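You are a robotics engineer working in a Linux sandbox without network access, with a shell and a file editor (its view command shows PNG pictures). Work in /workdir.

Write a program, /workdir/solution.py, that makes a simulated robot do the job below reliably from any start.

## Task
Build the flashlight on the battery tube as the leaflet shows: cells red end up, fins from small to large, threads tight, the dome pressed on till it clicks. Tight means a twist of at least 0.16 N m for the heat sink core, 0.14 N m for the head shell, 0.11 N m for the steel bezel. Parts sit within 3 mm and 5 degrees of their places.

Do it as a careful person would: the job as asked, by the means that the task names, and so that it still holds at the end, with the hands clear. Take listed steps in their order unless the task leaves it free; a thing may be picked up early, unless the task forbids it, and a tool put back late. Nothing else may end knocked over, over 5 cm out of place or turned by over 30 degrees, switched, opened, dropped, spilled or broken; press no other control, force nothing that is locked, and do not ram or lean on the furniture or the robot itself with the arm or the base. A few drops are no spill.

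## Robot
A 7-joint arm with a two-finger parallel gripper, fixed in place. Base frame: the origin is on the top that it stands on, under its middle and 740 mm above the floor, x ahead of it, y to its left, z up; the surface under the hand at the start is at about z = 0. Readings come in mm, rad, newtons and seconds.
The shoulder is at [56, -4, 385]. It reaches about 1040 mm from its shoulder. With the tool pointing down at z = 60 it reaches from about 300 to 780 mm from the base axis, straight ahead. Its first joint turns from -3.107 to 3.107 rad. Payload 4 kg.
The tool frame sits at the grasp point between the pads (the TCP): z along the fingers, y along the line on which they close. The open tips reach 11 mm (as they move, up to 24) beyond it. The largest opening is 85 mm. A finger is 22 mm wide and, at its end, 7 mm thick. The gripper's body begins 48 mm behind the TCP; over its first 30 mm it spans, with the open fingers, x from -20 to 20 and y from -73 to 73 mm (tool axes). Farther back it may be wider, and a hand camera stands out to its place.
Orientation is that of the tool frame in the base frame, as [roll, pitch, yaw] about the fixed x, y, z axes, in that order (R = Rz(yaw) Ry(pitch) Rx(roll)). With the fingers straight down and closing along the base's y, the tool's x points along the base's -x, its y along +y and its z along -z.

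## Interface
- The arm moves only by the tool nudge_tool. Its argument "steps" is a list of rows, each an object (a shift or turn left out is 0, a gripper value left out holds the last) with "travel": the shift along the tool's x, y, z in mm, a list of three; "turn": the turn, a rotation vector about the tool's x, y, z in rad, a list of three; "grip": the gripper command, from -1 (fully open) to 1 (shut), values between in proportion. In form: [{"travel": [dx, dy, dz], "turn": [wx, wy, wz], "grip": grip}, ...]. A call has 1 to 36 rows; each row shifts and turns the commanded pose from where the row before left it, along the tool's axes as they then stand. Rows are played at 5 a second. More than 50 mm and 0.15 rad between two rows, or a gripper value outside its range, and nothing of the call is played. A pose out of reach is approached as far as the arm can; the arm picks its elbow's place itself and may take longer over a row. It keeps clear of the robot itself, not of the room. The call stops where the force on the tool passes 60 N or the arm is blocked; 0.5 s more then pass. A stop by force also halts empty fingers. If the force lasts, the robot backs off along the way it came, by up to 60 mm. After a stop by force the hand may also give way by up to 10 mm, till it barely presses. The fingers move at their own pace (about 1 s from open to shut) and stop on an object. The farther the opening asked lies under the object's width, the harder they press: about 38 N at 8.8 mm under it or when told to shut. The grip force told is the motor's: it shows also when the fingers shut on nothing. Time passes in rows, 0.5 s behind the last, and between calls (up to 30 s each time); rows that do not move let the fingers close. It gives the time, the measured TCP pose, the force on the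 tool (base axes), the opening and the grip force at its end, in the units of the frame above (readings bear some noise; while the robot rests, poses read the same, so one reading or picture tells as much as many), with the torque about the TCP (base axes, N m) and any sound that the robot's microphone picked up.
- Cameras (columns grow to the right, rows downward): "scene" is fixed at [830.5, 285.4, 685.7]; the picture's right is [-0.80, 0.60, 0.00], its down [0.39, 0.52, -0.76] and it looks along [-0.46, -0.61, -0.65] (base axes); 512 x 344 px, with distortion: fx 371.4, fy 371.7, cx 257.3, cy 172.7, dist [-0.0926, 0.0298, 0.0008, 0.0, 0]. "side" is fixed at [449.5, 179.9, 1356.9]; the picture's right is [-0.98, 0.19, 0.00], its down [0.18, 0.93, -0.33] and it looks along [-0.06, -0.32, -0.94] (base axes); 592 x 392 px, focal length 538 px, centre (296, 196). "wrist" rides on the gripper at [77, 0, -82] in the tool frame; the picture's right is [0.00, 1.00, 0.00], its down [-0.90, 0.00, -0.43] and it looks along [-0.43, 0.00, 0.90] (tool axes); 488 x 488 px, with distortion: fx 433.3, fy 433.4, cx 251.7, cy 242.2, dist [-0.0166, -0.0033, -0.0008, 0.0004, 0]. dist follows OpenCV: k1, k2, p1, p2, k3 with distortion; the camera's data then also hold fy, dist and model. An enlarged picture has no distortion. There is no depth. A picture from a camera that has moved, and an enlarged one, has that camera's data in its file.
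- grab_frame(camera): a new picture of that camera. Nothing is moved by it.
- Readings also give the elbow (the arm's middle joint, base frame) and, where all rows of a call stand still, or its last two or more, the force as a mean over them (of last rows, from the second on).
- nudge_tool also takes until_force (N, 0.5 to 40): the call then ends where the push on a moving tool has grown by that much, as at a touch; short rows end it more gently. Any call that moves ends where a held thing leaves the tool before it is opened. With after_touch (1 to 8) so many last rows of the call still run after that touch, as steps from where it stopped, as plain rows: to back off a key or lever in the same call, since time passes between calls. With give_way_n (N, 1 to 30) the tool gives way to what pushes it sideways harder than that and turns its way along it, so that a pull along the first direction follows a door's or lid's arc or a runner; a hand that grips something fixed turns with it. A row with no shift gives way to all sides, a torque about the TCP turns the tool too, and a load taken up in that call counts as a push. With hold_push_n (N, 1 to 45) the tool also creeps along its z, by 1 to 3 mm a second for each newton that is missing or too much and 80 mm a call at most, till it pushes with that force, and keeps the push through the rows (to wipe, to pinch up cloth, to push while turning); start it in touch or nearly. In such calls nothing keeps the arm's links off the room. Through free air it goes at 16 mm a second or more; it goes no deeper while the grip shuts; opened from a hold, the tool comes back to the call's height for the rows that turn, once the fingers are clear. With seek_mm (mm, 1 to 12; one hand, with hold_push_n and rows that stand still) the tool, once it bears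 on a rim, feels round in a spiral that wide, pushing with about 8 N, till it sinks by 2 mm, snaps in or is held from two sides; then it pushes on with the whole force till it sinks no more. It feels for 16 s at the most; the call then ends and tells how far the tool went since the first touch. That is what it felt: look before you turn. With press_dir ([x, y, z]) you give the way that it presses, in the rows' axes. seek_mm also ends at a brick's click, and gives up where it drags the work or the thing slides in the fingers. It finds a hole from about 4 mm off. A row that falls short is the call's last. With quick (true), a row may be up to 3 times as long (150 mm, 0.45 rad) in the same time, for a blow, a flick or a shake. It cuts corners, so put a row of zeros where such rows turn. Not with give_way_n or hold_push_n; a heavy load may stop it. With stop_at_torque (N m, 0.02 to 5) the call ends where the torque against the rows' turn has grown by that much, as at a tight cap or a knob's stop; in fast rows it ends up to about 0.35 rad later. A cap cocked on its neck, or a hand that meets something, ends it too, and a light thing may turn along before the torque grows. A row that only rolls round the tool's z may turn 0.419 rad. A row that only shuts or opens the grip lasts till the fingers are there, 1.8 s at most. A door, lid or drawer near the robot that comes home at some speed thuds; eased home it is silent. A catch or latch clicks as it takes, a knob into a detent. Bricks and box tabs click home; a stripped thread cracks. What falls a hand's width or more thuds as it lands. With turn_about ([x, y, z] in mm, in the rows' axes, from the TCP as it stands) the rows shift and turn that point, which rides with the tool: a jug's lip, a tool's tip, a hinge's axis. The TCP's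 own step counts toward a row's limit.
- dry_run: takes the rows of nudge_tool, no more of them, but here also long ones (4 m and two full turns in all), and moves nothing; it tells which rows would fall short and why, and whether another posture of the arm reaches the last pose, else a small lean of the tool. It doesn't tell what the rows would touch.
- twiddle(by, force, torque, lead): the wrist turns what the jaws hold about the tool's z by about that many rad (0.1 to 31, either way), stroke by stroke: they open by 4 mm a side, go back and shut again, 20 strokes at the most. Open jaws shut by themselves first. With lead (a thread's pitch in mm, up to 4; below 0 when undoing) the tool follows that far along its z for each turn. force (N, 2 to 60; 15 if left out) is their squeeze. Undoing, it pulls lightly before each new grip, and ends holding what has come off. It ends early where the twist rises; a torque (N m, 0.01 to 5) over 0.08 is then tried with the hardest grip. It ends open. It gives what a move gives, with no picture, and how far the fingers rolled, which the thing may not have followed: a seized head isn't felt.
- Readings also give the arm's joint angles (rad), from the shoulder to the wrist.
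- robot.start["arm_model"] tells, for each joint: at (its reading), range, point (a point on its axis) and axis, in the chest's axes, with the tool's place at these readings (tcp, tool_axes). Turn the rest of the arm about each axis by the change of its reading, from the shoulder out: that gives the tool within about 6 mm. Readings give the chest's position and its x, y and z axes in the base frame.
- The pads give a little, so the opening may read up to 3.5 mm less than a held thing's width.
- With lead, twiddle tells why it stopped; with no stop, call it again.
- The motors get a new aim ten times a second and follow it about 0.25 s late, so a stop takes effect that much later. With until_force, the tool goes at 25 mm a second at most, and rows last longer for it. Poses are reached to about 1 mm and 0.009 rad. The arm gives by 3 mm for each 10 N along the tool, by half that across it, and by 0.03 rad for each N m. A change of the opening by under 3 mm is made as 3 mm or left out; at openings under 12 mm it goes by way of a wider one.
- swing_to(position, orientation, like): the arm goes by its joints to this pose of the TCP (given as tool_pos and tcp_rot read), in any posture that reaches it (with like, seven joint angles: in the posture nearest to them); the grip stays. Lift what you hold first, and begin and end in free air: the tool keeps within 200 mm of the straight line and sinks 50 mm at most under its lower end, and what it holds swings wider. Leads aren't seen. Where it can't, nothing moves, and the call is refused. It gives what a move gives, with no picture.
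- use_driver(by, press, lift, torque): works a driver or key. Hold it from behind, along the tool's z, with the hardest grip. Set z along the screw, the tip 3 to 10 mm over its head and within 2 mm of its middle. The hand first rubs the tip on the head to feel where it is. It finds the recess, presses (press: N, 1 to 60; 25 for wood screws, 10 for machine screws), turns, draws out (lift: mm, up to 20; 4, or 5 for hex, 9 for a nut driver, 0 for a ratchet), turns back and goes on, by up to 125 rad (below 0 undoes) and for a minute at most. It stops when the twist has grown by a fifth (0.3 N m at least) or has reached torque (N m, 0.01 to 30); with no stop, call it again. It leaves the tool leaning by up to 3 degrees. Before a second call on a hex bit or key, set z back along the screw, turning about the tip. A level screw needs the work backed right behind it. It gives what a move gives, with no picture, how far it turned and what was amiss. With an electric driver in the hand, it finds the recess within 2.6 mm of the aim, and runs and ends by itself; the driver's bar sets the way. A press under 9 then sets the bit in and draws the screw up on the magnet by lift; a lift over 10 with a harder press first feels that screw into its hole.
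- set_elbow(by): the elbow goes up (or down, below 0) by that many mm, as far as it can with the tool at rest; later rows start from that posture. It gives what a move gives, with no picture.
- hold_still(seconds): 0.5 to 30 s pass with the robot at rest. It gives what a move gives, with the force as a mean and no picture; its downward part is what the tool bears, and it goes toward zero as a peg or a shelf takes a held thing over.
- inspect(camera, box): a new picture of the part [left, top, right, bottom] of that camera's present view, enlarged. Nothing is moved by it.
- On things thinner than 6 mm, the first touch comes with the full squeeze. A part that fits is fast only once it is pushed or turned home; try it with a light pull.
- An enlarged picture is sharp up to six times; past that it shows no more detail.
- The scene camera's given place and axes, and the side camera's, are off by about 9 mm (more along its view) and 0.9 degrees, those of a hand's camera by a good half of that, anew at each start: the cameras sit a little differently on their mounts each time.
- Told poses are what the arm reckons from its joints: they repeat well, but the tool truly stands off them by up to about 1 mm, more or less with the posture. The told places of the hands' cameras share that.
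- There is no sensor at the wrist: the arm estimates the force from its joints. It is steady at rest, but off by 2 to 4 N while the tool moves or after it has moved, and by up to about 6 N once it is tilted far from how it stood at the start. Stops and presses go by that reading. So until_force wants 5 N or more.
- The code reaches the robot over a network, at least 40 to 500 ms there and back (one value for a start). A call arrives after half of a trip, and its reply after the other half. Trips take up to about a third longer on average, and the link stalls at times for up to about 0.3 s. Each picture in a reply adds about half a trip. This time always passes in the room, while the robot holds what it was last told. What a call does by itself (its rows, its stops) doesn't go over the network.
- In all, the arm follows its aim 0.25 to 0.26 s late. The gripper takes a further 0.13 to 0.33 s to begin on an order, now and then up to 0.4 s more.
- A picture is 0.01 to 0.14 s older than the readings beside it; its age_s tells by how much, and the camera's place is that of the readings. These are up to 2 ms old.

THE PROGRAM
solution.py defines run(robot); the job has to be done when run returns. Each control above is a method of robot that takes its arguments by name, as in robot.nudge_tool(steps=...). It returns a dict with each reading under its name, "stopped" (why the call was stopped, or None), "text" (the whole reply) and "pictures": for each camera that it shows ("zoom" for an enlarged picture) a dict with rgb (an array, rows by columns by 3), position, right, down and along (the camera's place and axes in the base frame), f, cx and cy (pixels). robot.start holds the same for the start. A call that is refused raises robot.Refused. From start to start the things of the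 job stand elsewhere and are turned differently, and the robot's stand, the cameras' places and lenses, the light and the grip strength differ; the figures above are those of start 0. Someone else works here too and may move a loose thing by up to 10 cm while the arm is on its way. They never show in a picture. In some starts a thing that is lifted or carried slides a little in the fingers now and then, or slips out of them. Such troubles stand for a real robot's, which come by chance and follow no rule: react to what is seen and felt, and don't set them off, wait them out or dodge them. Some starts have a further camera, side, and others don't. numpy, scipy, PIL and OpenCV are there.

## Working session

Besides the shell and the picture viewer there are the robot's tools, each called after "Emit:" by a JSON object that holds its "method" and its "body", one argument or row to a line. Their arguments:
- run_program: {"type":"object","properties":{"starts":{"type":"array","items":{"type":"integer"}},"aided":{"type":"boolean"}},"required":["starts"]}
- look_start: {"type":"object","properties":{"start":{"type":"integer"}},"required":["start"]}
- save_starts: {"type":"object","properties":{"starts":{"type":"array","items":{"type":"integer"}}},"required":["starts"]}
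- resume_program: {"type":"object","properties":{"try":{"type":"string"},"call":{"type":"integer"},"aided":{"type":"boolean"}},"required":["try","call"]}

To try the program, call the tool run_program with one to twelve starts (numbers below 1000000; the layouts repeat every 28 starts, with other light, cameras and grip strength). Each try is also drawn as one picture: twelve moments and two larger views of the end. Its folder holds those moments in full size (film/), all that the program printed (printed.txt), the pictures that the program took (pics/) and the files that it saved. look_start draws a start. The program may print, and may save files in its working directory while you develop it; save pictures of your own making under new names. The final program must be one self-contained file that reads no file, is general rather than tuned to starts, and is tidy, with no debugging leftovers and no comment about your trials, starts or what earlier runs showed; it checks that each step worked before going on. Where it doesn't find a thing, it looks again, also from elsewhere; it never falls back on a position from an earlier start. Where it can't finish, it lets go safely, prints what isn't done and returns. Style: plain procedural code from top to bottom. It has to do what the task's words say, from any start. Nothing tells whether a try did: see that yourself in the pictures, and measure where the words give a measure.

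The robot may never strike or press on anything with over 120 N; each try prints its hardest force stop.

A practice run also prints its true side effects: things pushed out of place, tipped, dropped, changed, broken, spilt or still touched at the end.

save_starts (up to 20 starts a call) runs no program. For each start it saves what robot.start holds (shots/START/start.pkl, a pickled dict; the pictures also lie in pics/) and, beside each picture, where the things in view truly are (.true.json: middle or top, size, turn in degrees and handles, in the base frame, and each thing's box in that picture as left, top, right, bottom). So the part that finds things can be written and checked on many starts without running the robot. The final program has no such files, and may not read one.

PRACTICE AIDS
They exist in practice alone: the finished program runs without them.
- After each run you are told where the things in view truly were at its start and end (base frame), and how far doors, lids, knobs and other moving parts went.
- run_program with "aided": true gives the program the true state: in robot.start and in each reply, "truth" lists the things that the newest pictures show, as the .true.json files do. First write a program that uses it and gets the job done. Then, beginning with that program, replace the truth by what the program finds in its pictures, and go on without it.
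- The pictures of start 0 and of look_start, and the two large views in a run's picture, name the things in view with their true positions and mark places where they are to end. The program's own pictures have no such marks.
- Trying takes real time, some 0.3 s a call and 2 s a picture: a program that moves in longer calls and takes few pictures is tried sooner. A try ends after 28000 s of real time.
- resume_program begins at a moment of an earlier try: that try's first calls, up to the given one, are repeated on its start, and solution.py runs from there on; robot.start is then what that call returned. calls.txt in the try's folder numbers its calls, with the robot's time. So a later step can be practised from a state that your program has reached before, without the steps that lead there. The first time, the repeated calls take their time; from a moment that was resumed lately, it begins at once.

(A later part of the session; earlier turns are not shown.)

```bash
cd /workdir && cat src/70_build.py src/80_run.py src/90_dev.py
```

```text
# ---------------------------------------------------------------- building

def line_up(job, place):
    """Bring the held part's underside over the place; the arm misses small moves, so it sinks as it corrects."""
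    for _ in range(4):
        miss = (place - held_pose(job)[0]) * [1, 1, 0]
        if np.linalg.norm(miss) < 0.45:
            break
        shift(job, miss - UP)


def insert(job, name, seat):
    """Lower the held part to where it is let go or screwed on; False if it does not get there."""
    entry, stop = SEATS[name][1], seat[2] + SEATS[name][2] - SEATS[name][0]
    over = seat * [1, 1, 0] + entry * UP
    plan = plan_placing(job, [(0, over + 10 * UP)])
    if not plan or not travel(job, *upright_pose(job, over + 22 * UP, plan[1])) or not still_holding(job) or not check_hold(job):
        return False
    if abs(job.held.in_hand[1][0]) > (0.12 if name in THREADS else SLANT + 0.1):
        return False
    follow(job, between(job.aim, upright_pose(job, over + 10 * UP, plan[1]), 10, 0.06))
    line_up(job, over)
    trace("lined up", name, held_pose(job)[0] - over, held_pose(job)[1])
    depth = held_pose(job)[0][2] - stop + 2
    slide = max(entry - stop - 9, 0)
    first, count = int(min(depth - slide, held_pose(job)[0][2] - entry + 5)), int(np.ceil(slide / 4))
    stopped = lower(job, [1] * first + [slide / max(count, 1)] * count + [1] * int(round(depth - slide - first)), force=6)
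    trace("lowered", name, bool(stopped), held_pose(job)[0] - seat, held_pose(job)[0][2] - stop)
    if stopped and still_holding(job) and held_pose(job)[0][2] > stop + 2:
        heed(job, job.robot.nudge_tool(steps=[{}] * 2, hold_push_n=10, seek_mm=3))
        lose_aim(job)
        trace("sought", held_pose(job)[0] - seat, held_pose(job)[0][2] - stop)
    if still_holding(job) and held_pose(job)[0][2] > stop + 2:
        shift(job, (entry + 20 - held_pose(job)[0][2]) * UP, 5)
        return False
    return True


def screw_tight(job, name):
    """Turn the part down till it is tight; False if the twist never rises."""
    for _ in range(4):
        reply = heed(job, job.robot.twiddle(by=25, force=25, torque=THREADS[name] * 1.5, lead=1.5))
        lose_aim(job)
        trace("twiddle", reply["stopped"], reply.get("fingers rolled"), reply.get("strokes"), job.pos)
        if reply["stopped"]:
            return "torque" in reply["stopped"]
    return False


def press_dome(job, seat):
    """Press on the dome's top with shut fingers; True once it has clicked."""
    top = seat + SHAPES["dome"].height * UP
    set_jaws(job, 0)
    follow(job, between(job.aim, (top + (tip_reach(0) + 12) * UP, about_z(np.arctan2(*-job.rot[1::-1, 0])) @ DOWNWARD), 20))
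    for force in (10, 15, 15, 10):
        reply = follow(job, [(job.aim[0] - depth * UP, job.aim[1]) for depth in np.arange(1, 22)], until_force=force)
        trace("press", job.pos - top - tip_reach(0) * UP, reply["force"], reply["stopped"])
        if "click" in reply["text"]:
            break
    shift(job, HOVER * UP, 20)
    set_jaws(job, 60)
    return "click" in reply["text"]


def inspect_seat(job, name, seat):
    """The pose of a part on or over its seat; None if it is not seen there."""
    shape = SHAPES[name]
    view = look_at(job, shape, (seat, UP))
    fit = fit_pose(shape, (seat, UP), [view], [0.7, 0.7, 4, 0.04, 0.04, 0.04], solids=stack_near(job, (seat, UP)))
    trace("seat", name, fit.pose[0] - seat, fit.pose[0][2], fit.pose[1], round(fit.edges, 2), round(fit.paint, 2))


def fit_part(job, name, seat):
    for attempt in range(6):
        fetch(job, name, None)
        if insert(job, name, seat):
            break
        if attempt % 2 and still_holding(job):
            stand_up(job)
    else:
        raise RuntimeError(f"the {name} could not be fitted")
    if name in THREADS:
        trace("tight", screw_tight(job, name))
    let_go(job)
    if name == "dome":
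        inspect_seat(job, name, seat)
        trace("clicked", press_dome(job, seat))
    inspect_seat(job, name, seat)
    job.built.append(SimpleNamespace(name=name, shape=SHAPES[name], pose=(seat, UP)))
    update_skyline(job)


def new_job(robot):
    job = SimpleNamespace(robot=robot, camera=as_view(robot.start["pictures"]["wrist"]), mount_error=np.zeros(6),
                          balance=np.zeros(2), held=None, loose=[], built=[], mistaken=[], eye_offsets=[], ground=sheet(np.zeros(2), 0, (10, 10), 2))
    heed(job, robot.start)
    lose_aim(job)
    job.skyline = np.full(job.ground.size[::-1], 280.0)
    return job


def prepare(job):
    shift(job, 90 * UP)
    find_work_place(job)
    calibrate(job)
    job.built.append(SimpleNamespace(name="tube", shape=SHAPES["tube"], pose=(job.tube, UP)))
    views = survey(job)
    map_bench(job, views)
    take_stock(job, views, ORDER)
    update_skyline(job)
    job.pockets = find_pockets(job)


def build(job):
    for index in range(len(job.built) - 1, len(ORDER)):
        checkpoint(job)
        name = ORDER[index]
        seat = job.pockets[index] if name == "cell" else job.tube + SEATS[name][0] * UP
        if name == "spacer":
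            seat = seat + 13 * ORDER[:index].count("spacer") * UP
        fit_part(job, name, seat)


import pickle, time, zlib, base64, traceback
cv2.setNumThreads(1)
np.set_printoptions(precision=2, suppress=True, linewidth=200)
DEV = SimpleNamespace(t=0, calls=0, fits=0, view=None, log=[], pics=[])
STATES = {}
def trace(*a):
    line = ' '.join(' '.join(map(str, (f"[{DEV.calls} {DEV.t:.0f}s]", *a))).replace('array', '').split())
    open('trace.txt', 'a').write(line + '\n')
    if a[0] == 'FAILED': print(line)
def keep(name, obj): pickle.dump(obj, open(name + '.pkl', 'wb'))
def bare(view): return SimpleNamespace(**{**vars(view), 'maps': {}})
def checkpoint(job):
    state = {k: v for k, v in vars(job).items() if k not in ('robot', 'camera')}
    state['loose'] = [SimpleNamespace(**{**vars(i), 'views': [], 'shape': [n for n in SHAPES if SHAPES[n] is i.shape][0]}) for i in job.loose]
    state['built'] = [SimpleNamespace(**{**vars(i), 'views': [], 'shape': i.name}) for i in job.built]
    open(f'state_{len(job.built) - 1:02d}.bin', 'wb').write(zlib.compress(pickle.dumps((DEV.t, DEV.calls, state))))
    trace('---- checkpoint', len(job.built) - 1, (ORDER + ['end'])[len(job.built) - 1], f'cpu {time.process_time():.0f}')
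class Spy:
    def __init__(self, robot): self.r, self.start, self.Refused = robot, robot.start, robot.Refused
    def __getattr__(self, name):
        def call(**k):
            DEV.calls += 1
            reply = getattr(self.r, name)(**k)
            DEV.t = reply.get('time', DEV.t)
            DEV.log.append(f"{DEV.calls} {name} {({a: (len(b) if a == 'steps' else b) for a, b in k.items() if a not in ('like', 'position', 'orientation')})} | " + ' '.join(f"{n}={reply.get(n)}" for n in ('time', 'tool_pos', 'force', 'ft_torque', 'gripper_width', 'stopped')))
            extra = [l for l in reply['text'].splitlines() if 'sound' in l.lower() or 'heard' in l.lower()]
            if reply.get('stopped') and 'until_force' not in k or extra or 'seek_mm' in k or 'hold_push_n' in k: trace('  !', name, reply.get('stopped'), extra, reply.get('force'), reply['text'][:300] if 'seek_mm' in k else '')
            return reply
        return call
_look, _fit, _survey = look, fit_pose, survey
def look(job, point=None, span=None):
    DEV.view = _look(job, point, span); DEV.view.call = DEV.calls
    return DEV.view
def survey(job):
    views = _survey(job)
    keep(f'survey_{DEV.calls}', (SimpleNamespace(**{k: v for k, v in vars(job).items() if k not in ('robot', 'loose', 'built', 'held')}), [bare(v) for v in views]))
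    return views
def fit_pose(shape, pose, views, spread, frame=np.eye(3), solids=(), finest=0.2):
    fit = _fit(shape, pose, views, spread, frame, solids, finest)
    if finest < 0.8 and views[0] is DEV.view:
        name = [n for n in SHAPES if SHAPES[n] is shape][0]
        keep(f'fit_{DEV.view.call:04d}', (name, bare(views[0]), pose, fit, [([n for n in SHAPES if SHAPES[n] is s][0], p) for s, p in solids]))
    return fit
def run(robot):
    spy = Spy(robot)
    job = new_job(spy) if robot.start['time'] < 1 else None
    try:
        if job is None:
            DEV.t, DEV.calls, state = min((pickle.loads(zlib.decompress(base64.b64decode(s))) for s in STATES.values()),
                                          key=lambda s: np.linalg.norm(s[2]['pos'] - robot.start['tool_pos']))
            job = SimpleNamespace(robot=spy, **state)
            job.camera = as_view(robot.grab_frame(camera='wrist')['pictures']['wrist']); DEV.calls += 1
            for item in job.loose + job.built: item.shape = SHAPES[item.shape]
            heed(job, robot.start)
        else:
            prepare(job)
            trace('stock', [(i.name, round(float(i.merit), 2)) for i in job.loose if i.merit < 0.25], len(job.loose))
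        build(job)
        checkpoint(job)
    except Exception:
        trace('FAILED', traceback.format_exc()[-400:])
    open('log.txt', 'w').write('\n'.join(DEV.log))
def restore(robot, key=None):
    spy = Spy(robot)
    states = {k: pickle.loads(zlib.decompress(base64.b64decode(s))) for k, s in STATES.items()}
    _, _, state = states[key or list(states)[0]]
    job = SimpleNamespace(robot=spy, **state)
    job.camera = as_view(robot.start['pictures']['wrist'])
    for item in job.loose + job.built: item.shape = SHAPES[item.shape]; item.misses = []
    heed(job, robot.start); lose_aim(job)
    return job
def snap(job, tag, point, span, camera='scene'):
    p = job.robot.start['pictures'][camera]; v = as_view(p); c = project(v, point); h = max(span / 2 * pixels_per_mm(v, point), 25)
    rgb = job.robot.inspect(camera=camera, box=[int(c[0] - h), int(c[1] - h), int(c[0] + h), int(c[1] + h)])['pictures']['zoom']['rgb']
    cv2.imwrite(f'x_{tag}.png', rgb[..., ::-1])
def wsnap(job, tag, point, span):
    cv2.imwrite(f'x_{tag}.png', look(job, point, span).rgb[..., ::-1])
```

```bash
cd /workdir && cat runs/026_start4/trace.txt | cut -c1-260 | head -70; echo ......; cat runs/026_start20/trace.txt | cut -c1-260 | tail -70
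```

```text
[2 3s] posture False [ 0.44 0.09 0.8 0.02 -0.4 -0.04 0.38] 208
[5 14s] posture True [-0.74 0.32 -1.2 -0.03 0.71 0.23 -0.69] 169
[8 22s] posture True [ 0.24 0. 0.33 0.01 -0.15 0.01 0.16] 169
[11 28s] posture True [ 0.26 0.01 0.36 0.01 -0.17 0.02 0.17] 169
[14 33s] posture True [ 0.27 0.01 0.38 0.01 -0.18 0.01 0.18] 169
[20 42s] posture True [-0.28 0.05 -0.4 -0.01 0.41 0.04 -0.38] 47
[25 49s] posture True [-0.31 0.06 -0.44 -0.02 0.45 0.06 -0.41] 47
[30 57s] posture True [-0.29 0.05 -0.42 -0.01 0.43 0.05 -0.4 ] 47
[35 64s] posture True [ 0.21 0.01 0.3 0.01 -0.17 0.01 0.16] 149
[39 68s] calibrate [ 0.72 -3.44 8.88 0.01 0. 0. 400.6 -223.06 -0. -0.05 -0.01 -0.07 0.21 0.16 0.11 0.02 -0.06 0.01 -0.12 -0.02 -0.03] 9 76 0.1330834553302509 0.5302524665372061
[40 72s] posture True [-0.51 0.05 -0.63 -0.01 0.09 -0.01 -0.17] 233
[43 77s] posture True [-0.25 0.01 -0.29 -0.01 0.03 -0.01 -0.05] 248
[52 88s] posture True [ 0.05 0.01 0.21 -0.01 -0.19 0.03 0.06] 224
[59 96s] posture True [ 0.23 -0.01 0.22 0.01 0.04 -0.01 -0.03] 248
[62 101s] posture True [-0.26 -0. -0.19 -0. -0.13 0.01 0.16] 248
[65 132s] posture True [-0.47 0.1 -0.65 -0.01 0.56 -0.17 -0.54] 155
[67 134s] pockets 0.20533074393313389 1.0167031912803817 -0.0006913156761043249
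[67 134s] stock [('shell', 0.23), ('cell', 0.14)] 20
[67 134s] ---- checkpoint 0 cell cpu 28
[69 140s] posture True [ 0.36 0.07 0.61 0.01 -0.59 0.12 0.47] 49
[71 142s] measure cell 0.8 0.67 1.6
[71 142s] grasp cell (([ 448.6 , -347.87, 6. ]), ([0., 0., 1.])) [ 0.01 3.14 0. 36.4 ] None
[75 150s] closed 18.0 18.4 [-0.1 -0.23 -0.02]
[80 156s] in hand cell [-0.38 -0.15 0.65] [-0.01 0.01 -1. ] 0.75 0.82
[81 157s] lined up cell [-0.09 0.29 9.55] [-0. -0. 1.]
[82 164s] lowered cell False [-0.74 0.16 13.55] -1.9494812119962717
[85 168s] seat cell [-0.76 -0.91 -0.07] 15.931099314978816 [0. 0.01 1. ] 0.65 0.41
[85 168s] ---- checkpoint 1 cell cpu 29
[87 175s] posture True [ 0.5 0.09 0.81 0.02 -0.45 0.09 0.41] 166
[90 180s] measure cell 0.85 0.91 1.1
[90 180s] grasp cell (([ 147.29, -465.81, 0. ]), ([0., 0., 1.])) [ 0.2 1.05 0. 36.4 ] None
[94 187s] closed 18.4 18.4 [0.71 0.21 0.68]
[97 196s] posture True [-0.36 0.06 -0.5 -0.01 0.35 0.04 -0.35] 52
[100 199s] in hand cell [-0.51 -1. -0.08] [-0. 0.02 -1. ] 0.77 0.88
[101 201s] lined up cell [-0.05 -0.1 9.98] [-0. 0. 1.]
[102 208s] lowered cell False [ 0.05 -0.2 14.18] -1.317673927997916
[105 211s] seat cell [-0.2 -0.15 -1.1 ] 14.895055942788922 [-0.01 -0.01 1. ] 0.71 0.43
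[105 211s] ---- checkpoint 2 cell cpu 30
[108 219s] ! nudge_tool stopped in row 8: the arm was blocked (forearm on something outside); the commanded pose is now the measured one [] [-0.6, -2.2, -0.2]
[108 219s] fell short [ 369.8 -426.3 319.8] [ 364.63 -446.05 310.13] [-1.05 0.98 0.1 0.69 -0.32 1.96 -0.49] [-1.11 1.07 0. 0.55 -0.27 2.02 -0.52]
[110 221s] posture False [ 0.08 -0. 0.18 0.01 -0.1 0.01 0.08] 52
[113 225s] measure cell 0.54 0.67 6.0
[113 225s] grasp cell (([ 364.03, -373.97, 14.13]), ([-0.01, -1. , 0.08])) [ 9.39 3.14 1.01 36.4 ] (0.6, 6.699999999999999)
[115 228s] missed stopped in row 4: the force on the tool changed by as much as was asked; the commanded pose now lies on the row's line, as far along as the tool got [ 3.7 0.19 59. ]
[118 234s] ! nudge_tool stopped in row 4: the arm was blocked (forearm on something outside); the commanded pose is now the measured one [] [-0.8, -0.9, -0.6]
[118 234s] fell short [ 365.9 -442.5 364.8] [ 344.88 -454.89 269.9 ] [-1.13 0.98 -0.02 0.56 -0.29 2.04 -0.46] [-1.24 1.16 0. 0.59 -0.44 2. -0.28]
[119 236s] posture False [ 0.01 -0. 0.02 -0. -0.01 0.01 0.01] 26
[122 239s] measure cell 0.62 0.74 4.2
[122 239s] grasp cell (([ 364.26, -371.62, 11.82]), ([-0.01, -1. , 0.04])) [ 9.95 3.14 1.01 36.4 ] (0.45, 6.699999999999999)
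[124 242s] missed stopped in row 4: the force on the tool changed by as much as was asked; the commanded pose now lies on the row's line, as far along as the tool got [ 4.36 -0.69 55.69]
[127 247s] posture False [ 0. 0.04 0.04 -0.09 -0.04 0.06 0.01] 20
[130 252s] ! nudge_tool stopped in row 5: the arm was blocked; the commanded pose is now the measured one [] [-0.8, -1.3, 0.3]
[132 254s] ! nudge_tool stopped in row 2: the arm was blocked (forearm on something outside); the commanded pose is now the measured one [] [-0.3, -0.8, 0.3]
[132 254s] fell short [ 366. -445.9 306.2] [ 384.56 -422.27 240.93] [-1.09 1.02 0.03 0.64 -0.26 1.94 -0.51] [-0.97 1.16 0. 0.57 -0.11 1.97 -0.7 ]
[133 256s] ! nudge_tool stopped in row 1: the arm was blocked (forearm on something outside); the commanded pose is now the measured one [] [-1.6, 0.2, 0.0]
[134 257s] posture False [-0.02 -0. -0.04 0. 0.02 -0.01 -0.01] 22
[137 261s] measure cell 0.81 0.86 4.3
[137 261s] grasp cell (([ 364.03, -368.49, 10.02]), ([-0. , -1. , 0.01])) [11.16 3.4 1.19 36.4 ] (0.45, 6.699999999999999)
[139 264s] missed stopped in row 4: the force on the tool changed by as much as was asked; the commanded pose now lies on the row's line, as far along as the tool got [-8.92 -1.19 38.68]
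[142 269s] posture False [-0.01 0.02 -0.01 -0.02 0.01 0.02 0. ] 42
[145 275s] ! nudge_tool stopped in row 6: the arm was blocked; the commanded pose is now the measured one [] [-1.0, -1.3, 0.4]
[147 278s] posture False [ 0.09 -0. 0.15 0.01 -0.09 0. 0.07] 120
[150 281s] measure cell 0.8 0.87 1.6
[150 281s] grasp cell (([ 364.44, -368.06, 9.99]), ([-0.01, -1. , 0.01])) [11.32 3.14 1.54 36.4 ] (0.45, 6.699999999999999)
[154 289s] closed 18.0 18.4 [-0.17 -0.14 0.33]
[155 291s] FAILED , line 1513, in run build(job) ~~~~~^^^^^ File "solution.py", line 1453, in build fit_part(job, name, seat) ~~~~~~~~^^^^^^^^^^^^^^^^^ File "solution.py", line 1407, in fit_part fetch(job, name, None) ~~~~~^^^^^^^^^^^^^^^^^ File "solution.py",
......
[96 204s] measure cell 0.86 0.8 1.1
[96 204s] grasp cell (([ 355.23, -363.02, 0. ]), ([0., 0., 1.])) [ 0.01 3.14 0. 36.4 ] None
[100 212s] closed 18.1 18.4 [-0.63 0.52 -0.42]
[105 218s] in hand cell [-0.23 0.18 0.23] [-0. 0. -1.] 0.7 0.8
[107 221s] lined up cell [0.24 0.3 8.67] [-0. -0. 1.]
[108 229s] lowered cell False [ 0.14 0.4 13.87] -1.6297975468012567
[111 231s] seat cell [ 0.23 -0.17 -0.45] 15.547129510421932 [0. 0.01 1. ] 0.69 0.42
[111 231s] ---- checkpoint 2 cell cpu 30
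[113 239s] posture True [ 0.11 0. 0.15 0.01 0.06 -0.09 -0.07] 69
[116 241s] measure cell 0.82 0.9 1.0
[116 241s] grasp cell (([ 235.15, -363.8 , 8.59]), ([-0.14, 0.99, 0. ])) [21.21 2.88 1.36 26.4 ] (0.45, 6.699999999999999)
[118 246s] missed stopped in row 10: the force on the tool changed by as much as was asked; the commanded pose now lies on the row's line, as far along as the tool got [-2.53 -0.15 7.86]
[120 249s] posture False [ 0.16 0.01 0.22 0.01 0.19 -0.12 -0.2 ] 48
[122 251s] measure cell 0.81 0.91 0.7
[122 251s] grasp cell (([ 235.16, -363.75, 8.43]), ([-0.14, 0.99, 0.01])) [23.89 2.88 1.36 26.4 ] (0.45, 2.8)
[126 259s] closed 18.5 18.4 [ 0.23 -0.17 -1.42]
[131 270s] in hand cell [0.32 0.22 1.3 ] [ 0.98 0. -0.21] 0.79 0.61
[133 275s] stood cell (([ 156.75, -278.45, 6.51]), ([0. , 0.01, 1. ])) [ 156.84 -278.5 6. ]
[139 292s] posture False [ 0.56 0.08 0.76 0.02 -0.66 0.13 0.72] 83
[142 296s] measure cell 0.87 0.5 1.0
[142 296s] grasp cell (([ 156.23, -277.72, 6. ]), ([0., 0., 1.])) [ 0.01 2.88 0. 36.4 ] None
[146 304s] closed 18.5 18.4 [-0.13 0.02 -0.12]
[148 308s] posture True [-0.12 0.01 -0.15 -0.01 0.1 0. -0.1 ] 52
[151 311s] in hand cell [-0.37 -0.05 0.22] [-0. 0.01 -1. ] 0.69 0.79
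[154 315s] lined up cell [-0.19 -0.33 7.68] [-0. -0. 1.]
[155 322s] lowered cell False [-0.51 -0.14 13.48] -2.019483512924964
[158 325s] seat cell [ 0.24 1.6 -1.04] 14.957151059074668 [-0.01 -0.03 1. ] 0.58 0.47
[158 325s] ---- checkpoint 3 board cpu 32
[161 329s] measure board 0.89 0.89 0.8
[161 329s] grasp board (([356.28, -64.21, 0. ]), ([0., 0., 1.])) [ 0. 3.14 0. 37.2 ] None
[165 337s] closed 19.2 19.2 [ 0.02 -0.49 -0.12]
[169 343s] in hand board [-0.34 0.26 0.19] [ 0. 0. -1.] 0.78 0.79
[170 345s] lined up board [-0.33 0.04 10.01] [-0. -0. 1.]
[171 349s] lowered board False [ 0.23 -0.71 -0.49] -0.488414212864555
[174 352s] seat board [-0.01 -0.38 -0.78] 80.21861258207147 [ 0.01 -0. 1. ] 0.82 0.88
[174 352s] ---- checkpoint 4 core cpu 32
[178 358s] measure core 0.74 0.68 5.0
[178 358s] grasp core (([545.31, -27.64, 28.97]), ([ 0.45, -0.88, -0.18])) [ 6.79 3.14 1.01 42. ] (0.6, 14.5)
[182 366s] closed 34.0 34 [-0.04 0.04 0.22]
[185 376s] posture True [ 0.83 0.36 1.27 0.03 -0.2 -0.85 0.23] 235
[188 379s] in hand core [ 0.04 0.22 -0.21] [ 0.85 0. -0.52] 0.75 0.21
[190 384s] stood core (([ 455.23, -124.58, 1.02]), ([-0., -0., 1.])) [ 455.15 -125.18 0. ]
[195 394s] posture False [ 0.72 0.33 1.2 0.03 2.07 -1.61 -2.15] 61
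[197 395s] measure core 0.81 0.44 1.3
[197 395s] grasp core (([ 454.64, -125.24, 0. ]), ([0., 0., 1.])) [ 0. 3.14 0. 52. ] None
[201 404s] closed 33.7 34 [-0.04 0.34 0.57]
[203 411s] fell short [ 365.5 -233.7 189.6] [ 299.29 -273.39 231. ] [ 0.09 1.61 2.09 2.04 1.78 -2.05 -3.06] [-0.85 0.38 0. 2.04 0. 0.72 -2.03]
[204 412s] fell short [ 363.6 -234.2 190.5] [ 299.29 -273.43 201. ] [ 0.09 1.61 2.09 2.05 1.78 -2.04 -3.06] [-0.85 0.44 0. 2.08 0. 0.63 -2.29]
[205 415s] posture False [ 0.8 0.84 1.7 0.03 1.59 -2.1 -1.93] 25
[206 415s] in hand core [0.83 0.24 1.42] [ 0.01 -0. -1. ] 0.6 0.34
[208 420s] stood core (([ 455.96, -123.57, 2.08]), ([-0., -0., 1.])) [ 455.15 -125.18 0. ]
[212 426s] posture False [ 0.79 0.83 1.73 0.03 1.68 -2.19 -1.93] 32
[213 426s] measure core 0.78 0.44 1.0
[213 426s] grasp core (([ 455.05, -123.35, 0. ]), ([0., 0., 1.])) [ 0. 3.14 0. 52. ] None
[217 434s] closed 34.0 34 [-0.15 0.15 -0.33]
[219 441s] fell short [ 346.7 -247.9 201. ] [ 299.32 -273.34 230.1 ] [ 0.03 1.59 2.1 2.05 1.82 -2.05 -3.06] [-0.85 0.38 0. 2.04 0. 0.72 -1.77]
[220 442s] fell short [ 346.2 -248.3 201.7] [ 299.35 -273.43 200.1 ] [ 0.03 1.58 2.1 2.05 1.82 -2.05 -3.06] [-0.85 0.44 0. 2.08 -0. 0.62 -2.29]
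[221 446s] posture False [ 0.8 0.83 1.69 0.04 1.59 -2.08 -1.93] 25
[222 446s] in hand core [ 0.66 0.35 -0.93] [-0. -0. -1.] 0.67 0.35
[224 451s] stood core (([ 455.3 , -126.68, 0.64]), ([-0., 0., 1.])) [ 455.15 -125.18 0. ]
[228 458s] posture False [ 0.8 0.83 1.72 0.03 1.68 -2.18 -1.94] 31
[229 458s] measure core 0.79 0.43 0.9
[229 458s] grasp core (([ 454.75, -126.5 , 0. ]), ([0., 0., 1.])) [ 0. 3.14 0. 52. ] None
[233 466s] closed 34.0 34 [ 0.05 0.4 -0.23]
[235 473s] fell short [ 322.2 -261.6 216.4] [ 299.2 -273.39 230.2 ] [-0.03 1.56 2.13 2.06 1.87 -2.05 -3.06] [-0.85 0.38 0. 2.04 0. 0.72 -1.51]
[236 474s] fell short [ 320.5 -262.2 215.4] [ 299.2 -273.39 200.2 ] [-0.04 1.55 2.13 2.06 1.87 -2.05 -3.06] [-0.85 0.44 0. 2.08 0. 0.62 -1.51]
[237 477s] posture False [ 0.79 0.85 1.71 0.03 1.58 -2.11 -1.93] 25
[238 477s] in hand core [ 0.67 0.35 -0.68] [-0. -0. -1.] 0.68 0.31
[240 482s] stood core (([ 454.86, -126.53, 0.98]), ([-0., 0., 1.])) [ 455.15 -125.18 0. ]
[242 486s] FAILED Traceback (most recent call last): File "solution.py", line 1513, in run build(job) ~~~~~^^^^^ File "solution.py", line 1453, in build fit_part(job, name, seat) ~~~~~~~~^^^^^^^^^^^^^^^^^ File "solution.py", line 1413, in fit_part raise Runtim
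```

```bash
cd /workdir && cat src/30_camera.py src/40_fit.py src/45_room.py
```

```text
# ---------------------------------------------------------------- pictures

def as_view(picture):
    """A picture as a pinhole view: eye, axes (right, down, along) and lens matrix."""
    lens = np.array([[picture["f"], 0, picture["cx"]], [0, picture.get("fy", picture["f"]), picture["cy"]], [0, 0, 1]])
    rgb = np.ascontiguousarray(picture["rgb"])
    if picture.get("dist") is not None:
        rgb = cv2.undistort(rgb, lens, np.array(picture["dist"], float))
    left, _, right = np.linalg.svd(np.stack([picture["right"], picture["down"], picture["along"]], 1))
    told = (np.array(picture["position"], float), left @ right)
    return SimpleNamespace(rgb=rgb, lens=lens, told=told, eye=told[0], axes=told[1], tool=None, maps={})


def forget_maps(views):
    for view in views:
        view.maps.clear()


def remount(told, error):
    """A camera's true place and axes, from the told ones and the error of its mount."""
    return told[0] + told[1] @ error[:3], told[1] @ turned(error[3:6])


def project(view, points):
    local = (points - view.eye) @ view.axes @ view.lens.T
    return local[..., :2] / np.maximum(local[..., 2:], 1)


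def ray_to_level(view, pixel, z):
    ray = view.axes @ np.linalg.solve(view.lens, [pixel[0], pixel[1], 1])
    return view.eye + ray * (z - view.eye[2]) / ray[2]


def sheet(centre, yaw, half_size, grain):
    """A level raster round a centre; its matrix takes (column, row, 1) to base x, y."""
    count = (2 * np.array(half_size) / grain).astype(int) + 1
    steps = about_z(yaw)[:2, :2] * grain
    return SimpleNamespace(size=tuple(count.tolist()), grain=grain,
                           matrix=np.column_stack([steps, centre[:2] - steps @ (count - 1) / 2]))


def on_sheet(raster, points):
    return (points[..., :2] - raster.matrix[:, 2]) @ raster.matrix[:, :2] / raster.grain ** 2


def off_sheet(raster, cells):
    return np.asarray(cells, float) @ raster.matrix[:, :2].T + raster.matrix[:, 2]


def flatten(view, image, raster, z):
    """An image of this view, laid out on the raster at height z."""
    plane = np.vstack([raster.matrix, [0, 0, z]]) - np.outer(view.eye, [0, 0, 1])
    return cv2.warpPerspective(image, view.lens @ view.axes.T @ plane, raster.size,
                               flags=cv2.INTER_LINEAR | cv2.WARP_INVERSE_MAP)


def eye_offset(job):
    """The camera's told place lies off the told TCP by a steady shift in the base frame."""
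    return np.median(job.eye_offsets, 0)


def look(job, point=None, span=None):
    """A wrist picture, enlarged to show span mm round the point if one is given."""
    size = job.camera.rgb.shape[0]
    middle, half = np.full(2, size / 2), size / 2 - 1
    if point is not None:
        eye, axes = remount((job.pos + job.rot @ CAMERA_PLACE, job.rot @ CAMERA_AXES), job.mount_error)
        local = job.camera.lens @ axes.T @ (point - eye)
        half = np.clip(span / 2 * job.camera.lens[0, 0] / local[2], size / 12, half)
        middle = np.clip(local[:2] / local[2], half, size - half)
    left, top, side = int(middle[0] - half), int(middle[1] - half), int(2 * half)
    view = as_view(job.robot.inspect(camera="wrist", box=[left, top, left + side, top + side])["pictures"]["zoom"])
    rot = view.told[1] @ CAMERA_AXES.T
    job.eye_offsets.append(view.told[0] - rot @ CAMERA_PLACE - job.pos)
    view.eye, view.axes = remount(view.told, job.mount_error)
    view.eye = view.eye - eye_offset(job)
    view.tool = (view.told[0] - eye_offset(job) - rot @ CAMERA_PLACE, rot)
    view.opening, view.balance = job.opening, job.balance
    return view


def camera_pose(job, point, distance, rot):
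    """The tool pose with this rotation whose camera looks at the point from that far."""
    return point - rot @ (CAMERA_PLACE + distance * CAMERA_AXES[:, 2]), rot


def clear_of_base(job, pos, rot):
    return all(np.linalg.norm((p - SHOULDER)[:2]) > 185 for p in (pos, pos + rot @ CAMERA_PLACE))


def viewpoints(job, point, distance, slants=(0, 0.17, 0.32, 0.47, 0.62, 0.8)):
    """Poses that look at the point, the steepest and nearest first."""
    straight_down = DOWNWARD @ about_y(-np.arcsin(CAMERA_AXES[0, 2]))
    for slant in slants:
        choices = []
        for bearing in np.arange(0, 6.28, np.pi / 6) if slant else [0]:
            for spin in np.arange(0, 6.28, np.pi / 6):
                pose = camera_pose(job, point, distance, about_z(bearing) @ about_y(slant) @ about_z(spin) @ straight_down)
                joints = joints_for(*pose, 0.12)
                if joints is not None and clear_of_base(job, *pose) and headroom(job, [pose]) > 20:
                    choices.append((np.abs(joints - job.joints).sum() + 0.5 * abs(joints[6]), pose))
        yield from (pose for _, pose in sorted(choices, key=lambda choice: choice[0])[:2])


def look_from_above(job, point, distance, span=None, **options):
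    for pose in viewpoints(job, point, distance, **options):
        if travel(job, *pose, WIDE_OPEN):
            return look(job, point if span else None, span)
    return None


# ---------------------------------------------------------------- measuring a part in pictures

def make_shape(outline, clear):
    """Sample points of a solid of revolution: on its edges, on its painted faces, and its section."""
    corners = np.array([corner[:2] for corner in outline], float)
    shape = SimpleNamespace(radius=corners[:, 0].max(), height=corners[:, 1].max(), corners=corners, flanks=[], paints=[])
    shape.section = np.zeros((int(shape.height * 5) + 8, int(shape.radius * 5) + 5), np.uint8)
    cv2.fillPoly(shape.section, [(corners * 5 + [0, 3]).round().astype(np.int32)], int(not clear))
    shape.section = cv2.erode(shape.section, np.ones((3, 3)))
    sides = np.roll(corners, -1, 0) - corners
    normals = sides[:, ::-1] * [1, -1] / np.linalg.norm(sides, axis=1, keepdims=True)
    edges, faces = [], [np.zeros((0, 3))]
    for index, (r, h, paint) in enumerate(outline):
        if r > 0:
            edges += [(*point, *normals[index - 1], *normals[index], "~" not in paint) for point in ring(r, h, int(24 + 2 * r))]
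        length = np.linalg.norm(sides[index])
        rungs = corners[index] + np.outer((np.arange(int(length / 2) + 1) + 0.5) / (int(length / 2) + 1), sides[index])
        if normals[index, 0] > 0.3 and length > 1.9:
            shape.flanks += [(*rung, *normals[index]) for rung in rungs]
        for rung in rungs[len(rungs) // 4 % 2::2] if paint.strip("~") else []:
            faces.append(ring(*rung, int(6 + rung[0] * min(length, 4) / 4)))
            shape.paints += [paint.strip("~")] * len(faces[-1])
    shape.edges, shape.faces = np.array(edges), np.vstack(faces)
    shape.flanks, shape.paints = np.array(shape.flanks), np.array(shape.paints, str)
    return shape


def ring(r, h, count):
    angles = np.arange(count) * 2 * np.pi / count + h
    return np.stack([r * np.cos(angles), r * np.sin(angles), np.full(count, float(h))], 1)


SHAPES = {name: make_shape(outline, "lens" in name) for name, outline in OUTLINES.items()}


def hull_points(shape, pose):
    local = np.vstack([ring(r, h, 12) for r, h in shape.corners])
    return pose[0] + local @ frame_of(pose[1]).T


def hidden_by(shape, pose, points, eye):
    """Which points this solid hides from the eye."""
    frame = frame_of(pose[1])
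    local, eye = ((points - pose[0]) @ frame).astype(np.float32), (eye - pose[0]) @ frame
    rays = (eye - local) / np.linalg.norm(eye - local, axis=1, keepdims=True)
    near = np.maximum(np.linalg.norm(local - [0, 0, shape.height / 2], axis=1) - np.hypot(shape.radius, shape.height / 2), 0)
    steps = near[:, None] + np.arange(0.7, np.hypot(2 * shape.radius, shape.height), 0.8)
    x, y, z = (local[:, i, None] + steps * rays[:, i, None] for i in range(3))
    return cv2.remap(shape.section, (np.hypot(x, y) * 5).astype(np.float32), (z * 5 + 3).astype(np.float32), cv2.INTER_NEAREST).any(1)


def finger_mask(view):
    if "fingers" not in view.maps:
        mask = view.maps["fingers"] = np.zeros(view.rgb.shape[:2], np.uint8)
        half, tip = view.opening / 2, tip_reach(view.opening)
        for side in (1, -1):
            corners = np.array([(x * a, side * (half + y), tip + z) for a in (1, -1) for x, y, z in
                                ((13, -1.5, 2), (13, 9, 2), (13, 16, -9), (16, -1.5, -45), (20, 36, -55))])
            pixels = project(view, view.tool[0] + corners @ view.tool[1].T)
            cv2.fillConvexPoly(mask, cv2.convexHull(pixels.round().astype(np.int32)), 1)
    return view.maps["fingers"]


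def in_sight(view, points, solids):
    """Which points lie in the picture, hidden neither by the fingers nor by the solids."""
    pixels = project(view, points)
    seen = ((pixels > 3) & (pixels < view.rgb.shape[0] - 4)).all(1)
    if view.tool:
        column, row = np.clip(pixels, 0, view.rgb.shape[0] - 1).astype(int).T
        seen &= (finger_mask(view)[row, column] == 0) | (np.abs((points - view.tool[0]) @ view.tool[1][:, 1]) < view.opening / 2 - 1)
    for shape, pose in solids:
        if seen.any():
            seen[seen] = ~hidden_by(shape, pose, points[seen], view.eye)
    return seen


def contour(view, shape, pose, solids):
    """The visible edge and silhouette points of a part, with their tangents."""
    frame = frame_of(pose[1])
    eye = (view.eye - pose[0]) @ frame
    corners, normals, sharp = shape.edges[:, :3], shape.edges[:, 3:7], shape.edges[:, 7] > 0
    outward = corners * [1, 1, 0] / np.hypot(*corners.T[:2])[:, None]
    facing = normals[:, ::2] * ((eye - corners) * outward).sum(1)[:, None] + normals[:, 1::2] * (eye - corners)[:, 2:]
    shows = (facing.max(1) > 0) & (sharp | (facing.min(1) < 0))
    points, tangents = [corners[shows]], [np.cross(UP, outward[shows])]
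    r, h, normal_r, normal_h = shape.flanks.T
    cosine = (normal_r * r - normal_h * (eye[2] - h)) / (normal_r * np.hypot(*eye[:2]) + 1e-9)
    for side in (1, -1):
        angle = np.arctan2(eye[1], eye[0]) + side * np.arccos(np.clip(cosine, -1, 1))
        points.append(np.stack([r * np.cos(angle), r * np.sin(angle), h], 1)[np.abs(cosine) < 1])
        tangents.append(np.stack([-normal_h * np.cos(angle), -normal_h * np.sin(angle), normal_r], 1)[np.abs(cosine) < 1])
    points, tangents = pose[0] + np.vstack(points) @ frame.T, np.vstack(tangents) @ frame.T
    seen = in_sight(view, points, [(shape, pose), *solids])
    return points[seen], tangents[seen]


def colours(view):
    """The three colour values that PAINTS speaks of, as three images."""
    if "colours" not in view.maps:
        red, green, blue = np.moveaxis(np.log(cv2.GaussianBlur(view.rgb.astype(np.float32), (0, 0), 0.7) + 6), -1, 0)
        values = np.float32([red - green - view.balance[0], blue - green - view.balance[1], (red + green + blue) / 3])
        samples = values[:, ::4, ::4].reshape(3, -1).T
        bench = np.concatenate([samples[((samples > PAINTS[name][0]) & (samples < PAINTS[name][1]))[:, :2].all(1), 2] + darker
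                                for name, darker in (("wood", 0), ("mat", 0.28))])
        values[2] -= np.percentile(bench, 65) if len(bench) > 700 else np.log(175)
        view.maps["colours"] = values
    return view.maps["colours"]


def paint_map(view, paint, window=np.s_[:, :]):
    """How well each pixel in the window matches a paint, from 0 to 1."""
    inside = [np.minimum(values[window] - low, high - values[window]) / softness
              for values, low, high, softness in zip(colours(view), *PAINTS[paint], (0.08, 0.08, 0.25))]
    return np.clip(np.min(inside, 0) + 0.5, 0, 1)


def edge_field(rgb):
    """Thin edges as vectors at twice the angle of their normal, at most 1 long."""
    smooth = cv2.GaussianBlur(np.sqrt(rgb.astype(np.float32) + 4), (0, 0), 1.0)
    gx, gy = cv2.Sobel(smooth, -1, 1, 0), cv2.Sobel(smooth, -1, 0, 1)
    field = np.dstack([(gx * gx - gy * gy).sum(-1), 2 * (gx * gy).sum(-1)])
    power = np.hypot(field[..., 0], field[..., 1]) + 1e-9
    angle = np.arctan2(field[..., 1], field[..., 0]) / 2
    y, x = np.indices(power.shape, np.float32)
    ridge = np.ones(power.shape, bool)
    for side in (1, -1):
        ridge &= power >= cv2.remap(power, x + side * np.cos(angle), y + side * np.sin(angle), cv2.INTER_LINEAR)
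    strength = np.sqrt(power)
    noise = max(np.percentile(strength, 35), 0.12)
    return field * (ridge * np.clip((strength / noise - 2) / 4, 0, 1) / power)[..., None].astype(np.float32)


def edge_map(view, blur, window=np.s_[:, :]):
    if "edges" not in view.maps:
        view.maps["edges"] = edge_field(view.rgb)
    return cv2.GaussianBlur(view.maps["edges"][window], (0, 0), blur) * np.float32(2.4 * blur)


def pixels_per_mm(view, point):
    return view.lens[0, 0] / max((point - view.eye) @ view.axes[:, 2], 1)


def pixel_motion(view, points, pivot, moves):
    """The pixels of points and how each of the six moves (a shift and a turn about the pivot) displaces them."""
    pixels = project(view, points)
    shifted = points[None] + 0.01 * (moves[:, None, :3] + np.cross(moves[:, None, 3:], points - pivot))
    return pixels.astype(np.float32), ((project(view, shifted) - pixels) * 100).astype(np.float32)


def probes_for(view, shape, pose, solids, pivot, moves, blur_mm):
    """The edge and paint probes of one view, and what its edges tell about the six moves."""
    blur = max(blur_mm * pixels_per_mm(view, pivot), 0.8)
    points, tangents = contour(view, shape, pose, solids)
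    if len(points) < 12:
        return [], np.zeros((6, 6))
    pixels, motion = pixel_motion(view, points, pivot, moves)
    corner = np.float32(np.maximum(pixels.min(0) - 9 * blur - 5, 0).round())
    (left, top), (right, bottom) = corner.astype(int), (pixels.max(0) + 9 * blur + 5).astype(int)
    window = np.s_[top:bottom, left:right]
    along = project(view, points + 0.01 * tangents) - project(view, points)
    normal = np.arctan2(along[:, 1], along[:, 0]) + np.pi / 2
    probes = [(edge_map(view, blur, window), pixels - corner, motion, np.float32([np.cos(2 * normal), np.sin(2 * normal)]).T)]
    across = (motion * np.stack([np.cos(normal), np.sin(normal)], 1)).sum(-1) / blur
    faces = pose[0] + shape.faces @ frame_of(pose[1]).T
    seen = in_sight(view, faces, [(shape, pose), *solids])
    for paint in sorted(set(shape.paints[seen])):
        pixels, motion = pixel_motion(view, faces[seen & (shape.paints == paint)], pivot, moves)
        image = cv2.GaussianBlur(paint_map(view, paint, window), (0, 0), blur if blur_mm > 0.5 else 0.3)
        probes.append((image, pixels - corner, motion, None))
    return probes, across @ across.T / len(points)


def rate(probes, trials):
    """For each trial move the mean match of the edges and of the paint."""
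    sums, counts = np.zeros((2, len(trials))), np.zeros((2, 1))
    for image, pixels, motion, normals in probes:
        spots = pixels + (trials.astype(np.float32) @ motion.reshape(6, -1)).reshape(len(trials), -1, 2)
        values = cv2.remap(image, spots, None, cv2.INTER_LINEAR)
        if normals is not None:
            x, y = values[..., 0], values[..., 1]
            values = np.tanh(1.5 * np.maximum(2 * (x * normals[:, 0] + y * normals[:, 1]) - np.sqrt(x * x + y * y), 0))
        sums[int(normals is None)] += values.sum(1)
        counts[int(normals is None)] += len(pixels)
    return np.where(counts > 0, sums / np.maximum(counts, 1), sums[0] / max(counts[0, 0], 1))


def fit_pose(shape, pose, views, spread, frame=np.eye(3), solids=(), finest=0.2):
    """Fit a part to the pictures from a pose that is good to about spread (three shifts and turns in frame).

    Gives the pose and how well its edges and its paint match, each from 0 to 1.
    """
    random = np.random.default_rng(0)
    spread, drift = np.array(spread, float), np.zeros(6)
    blur_mm = max(0.6 * max(np.median(spread[:3]), np.median(spread[3:]) * shape.radius / 2), 2 * finest)
    first = True
    while True:
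        pivot = pose[0] + pose[1] * shape.height * 0.7
        moves = np.kron(np.eye(2), frame.T) * spread[:, None]
        moves[:, 3:] -= np.outer(moves[:, 3:] @ pose[1], pose[1])
        looks = [probes_for(view, shape, pose, solids, pivot, moves, blur_mm) for view in views]
        probes = [probe for found, _ in looks for probe in found]
        if not probes:
            return SimpleNamespace(pose=pose, edges=0.0, paint=0.0)
        whiten = np.linalg.cholesky(np.linalg.inv(sum(known for _, known in looks) / len(looks) * 2 + np.eye(6)))
        best = np.zeros(6)
        for count, size in ((120, 2.0), (40, 1.0), (30, 0.6), (30, 0.3)) if first else ((30, 1.0), (30, 0.6), (30, 0.35), (30, 0.2)):
            noise = random.standard_normal((count, 6)) @ whiten.T * size
            trials = best + np.vstack([noise, -noise])
            edges, paint = rate(probes, trials)
            merit = edges + min(0.5, blur_mm ** 2) * paint - 0.004 * ((drift + trials) ** 2).sum(1)
            best = trials[np.argsort(-merit)[:3 if count > 50 else 10]].mean(0)
        drift, first = drift + best, False
        step = best @ moves
        pose = (pivot + step[:3] + turned(step[3:]) @ (pose[0] - pivot), turned(step[3:]) @ pose[1])
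        if blur_mm <= finest:
            edges, paint = rate(probes, best[None])[:, 0]
            return SimpleNamespace(pose=pose, edges=edges, paint=paint)
        blur_mm = max(blur_mm / 1.7, finest)


# ---------------------------------------------------------------- keeping clear of things

def box_points(x, y, z, pitch):
    """Points on the faces of a box and of its mirror image across the plane y = 0."""
    ticks = [np.linspace(low, high, int((high - low) / pitch) + 2) for low, high in (x, y, z)]
    points = np.stack(np.meshgrid(*ticks), -1).reshape(-1, 3)
    points = points[(np.isclose(points, points.min(0)) | np.isclose(points, points.max(0))).any(1)]
    return np.vstack([points, points * [1, -1, 1]])


def finger_points(opening, pitch=4):
    half, tip = opening / 2, tip_reach(opening)
    return np.vstack([box_points((-11, 11), (half, half + 7), (tip - 10, tip), pitch),
                      box_points((-11, 11), (half, half + 14), (tip - 42, tip - 10), 2 * pitch)])


def hand_points(opening):
    half, tip = opening / 2, tip_reach(opening)
    return np.vstack([box_points((-16, 16), (half, half + 32), (tip - 62, tip - 42), 14),
                      box_points((-20, 20), (0, 73), (-100, -48), 16),
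                      box_points((65, 102), (0, 15), (-105, -64), 16),
                      box_points((35, 80), (0, 48), (-170, -105), 25),
                      box_points((-55, 45), (0, 45), (-355, -85), 30)])


def height_over(job, heights, points):
    """How far each point is above a height map of the bench."""
    cells = np.clip(on_sheet(job.ground, points).round().astype(int), 0, np.array(job.ground.size) - 1)
    return points[..., 2] - heights[cells[..., 1], cells[..., 0]]


def headroom(job, poses, floor=-np.inf):
    """The least room under the hand and what it holds in these poses; gives up once it is under floor."""
    points = np.vstack([finger_points(job.opening, 12), hand_points(job.opening)])
    if job.held:
        points = np.vstack([points, hull_points(job.held.shape, job.held.in_hand)])
    least = np.inf
    for pos, rot in poses:
        least = min(least, height_over(job, job.skyline, pos + points @ rot.T).min())
        if least < floor:
            break
    return least


def map_bench(job, views):
    """Height maps of the bench: floor has the mats and the plate, clutter whatever else stands out, bulk its large areas."""
    def votes(images, z):
        hits = sum(flatten(view, image * (1 - finger_mask(view)), job.ground, z) for view, image in zip(views, images))
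        return hits, sum(flatten(view, np.float32(1 - finger_mask(view)), job.ground, z) for view in views)

    mats = [paint_map(view, "mat") for view in views]
    hits, seen = votes(mats, MAT_TOP)
    mask = cv2.morphologyEx(np.uint8(hits > 0.5 * seen + 0.1), cv2.MORPH_OPEN, np.ones((3, 3)))
    job.floor = np.zeros(mask.shape, np.float32)
    for rim in cv2.findContours(mask, cv2.RETR_EXTERNAL, cv2.CHAIN_APPROX_SIMPLE)[0]:
        if cv2.contourArea(rim) * job.ground.grain ** 2 > 15000:
            cv2.fillConvexPoly(job.floor, cv2.boxPoints(cv2.minAreaRect(rim)).round().astype(np.int32), MAT_TOP)
    raise_to(job, job.floor, job.tube + SCREWS * [1.19, 1.21, 1] @ about_z(job.plate_yaw).T)
    raise_to(job, job.floor, job.tube + ring(39, 24, 24))
    raise_to(job, job.floor, PEDESTAL)

    hits, seen = votes([np.maximum(mat, paint_map(view, "wood")) ** 3 for view, mat in zip(views, mats)], 4)
    covered = cv2.morphologyEx(np.uint8(hits <= 0.5 * seen), cv2.MORPH_CLOSE, np.ones((3, 3)))
    job.bulk = cv2.morphologyEx(covered, cv2.MORPH_OPEN, np.ones((60, 60))) * 999.0
    job.clutter = cv2.morphologyEx(covered, cv2.MORPH_OPEN, np.ones((4, 4))) * np.float32(22)
    back = job.ground.size[1] // 2 - 30
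    leaning = np.cumsum(job.bulk[back::-1] > 0, 0) * LEAFLET_SLOPE * job.ground.grain
    job.clutter[back::-1] = np.where(leaning > 0, np.minimum(leaning, 320), job.clutter[back::-1])
    raise_to(job, job.clutter, job.tube + ring(70, 0, 16), erase=True)


def raise_to(job, heights, points, margin=0, erase=False):
    """Raise a height map to the top of these points all over their outline; or clear it there."""
    outline = cv2.convexHull(on_sheet(job.ground, points).round().astype(np.int32))
    mask = cv2.fillConvexPoly(np.zeros(heights.shape, np.uint8), outline, 1)
    if margin:
        cv2.polylines(mask, [outline], True, 1, int(2 * margin / job.ground.grain))
    heights[mask > 0] = 0 if erase else np.maximum(heights[mask > 0], points[:, 2].max())


def widened(job, heights, margin):
    size = 2 * int(margin / job.ground.grain) + 1
    return cv2.dilate(heights, cv2.getStructuringElement(cv2.MORPH_ELLIPSE, (size, size)))


def known_heights(job, without=None):
    """The floor with the robot's own column and all the known parts but one."""
    heights = job.floor.copy()
    raise_to(job, heights, SHOULDER + ring(60, 60, 16))
    for item in job.loose + job.built:
        if item is not without and item is not job.held:
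            raise_to(job, heights, hull_points(item.shape, item.pose))
    return heights


def update_skyline(job):
    heights = np.maximum(known_heights(job), np.maximum(job.clutter, 75 * (job.clutter > 0)))
    job.skyline = widened(job, heights, 16)
```

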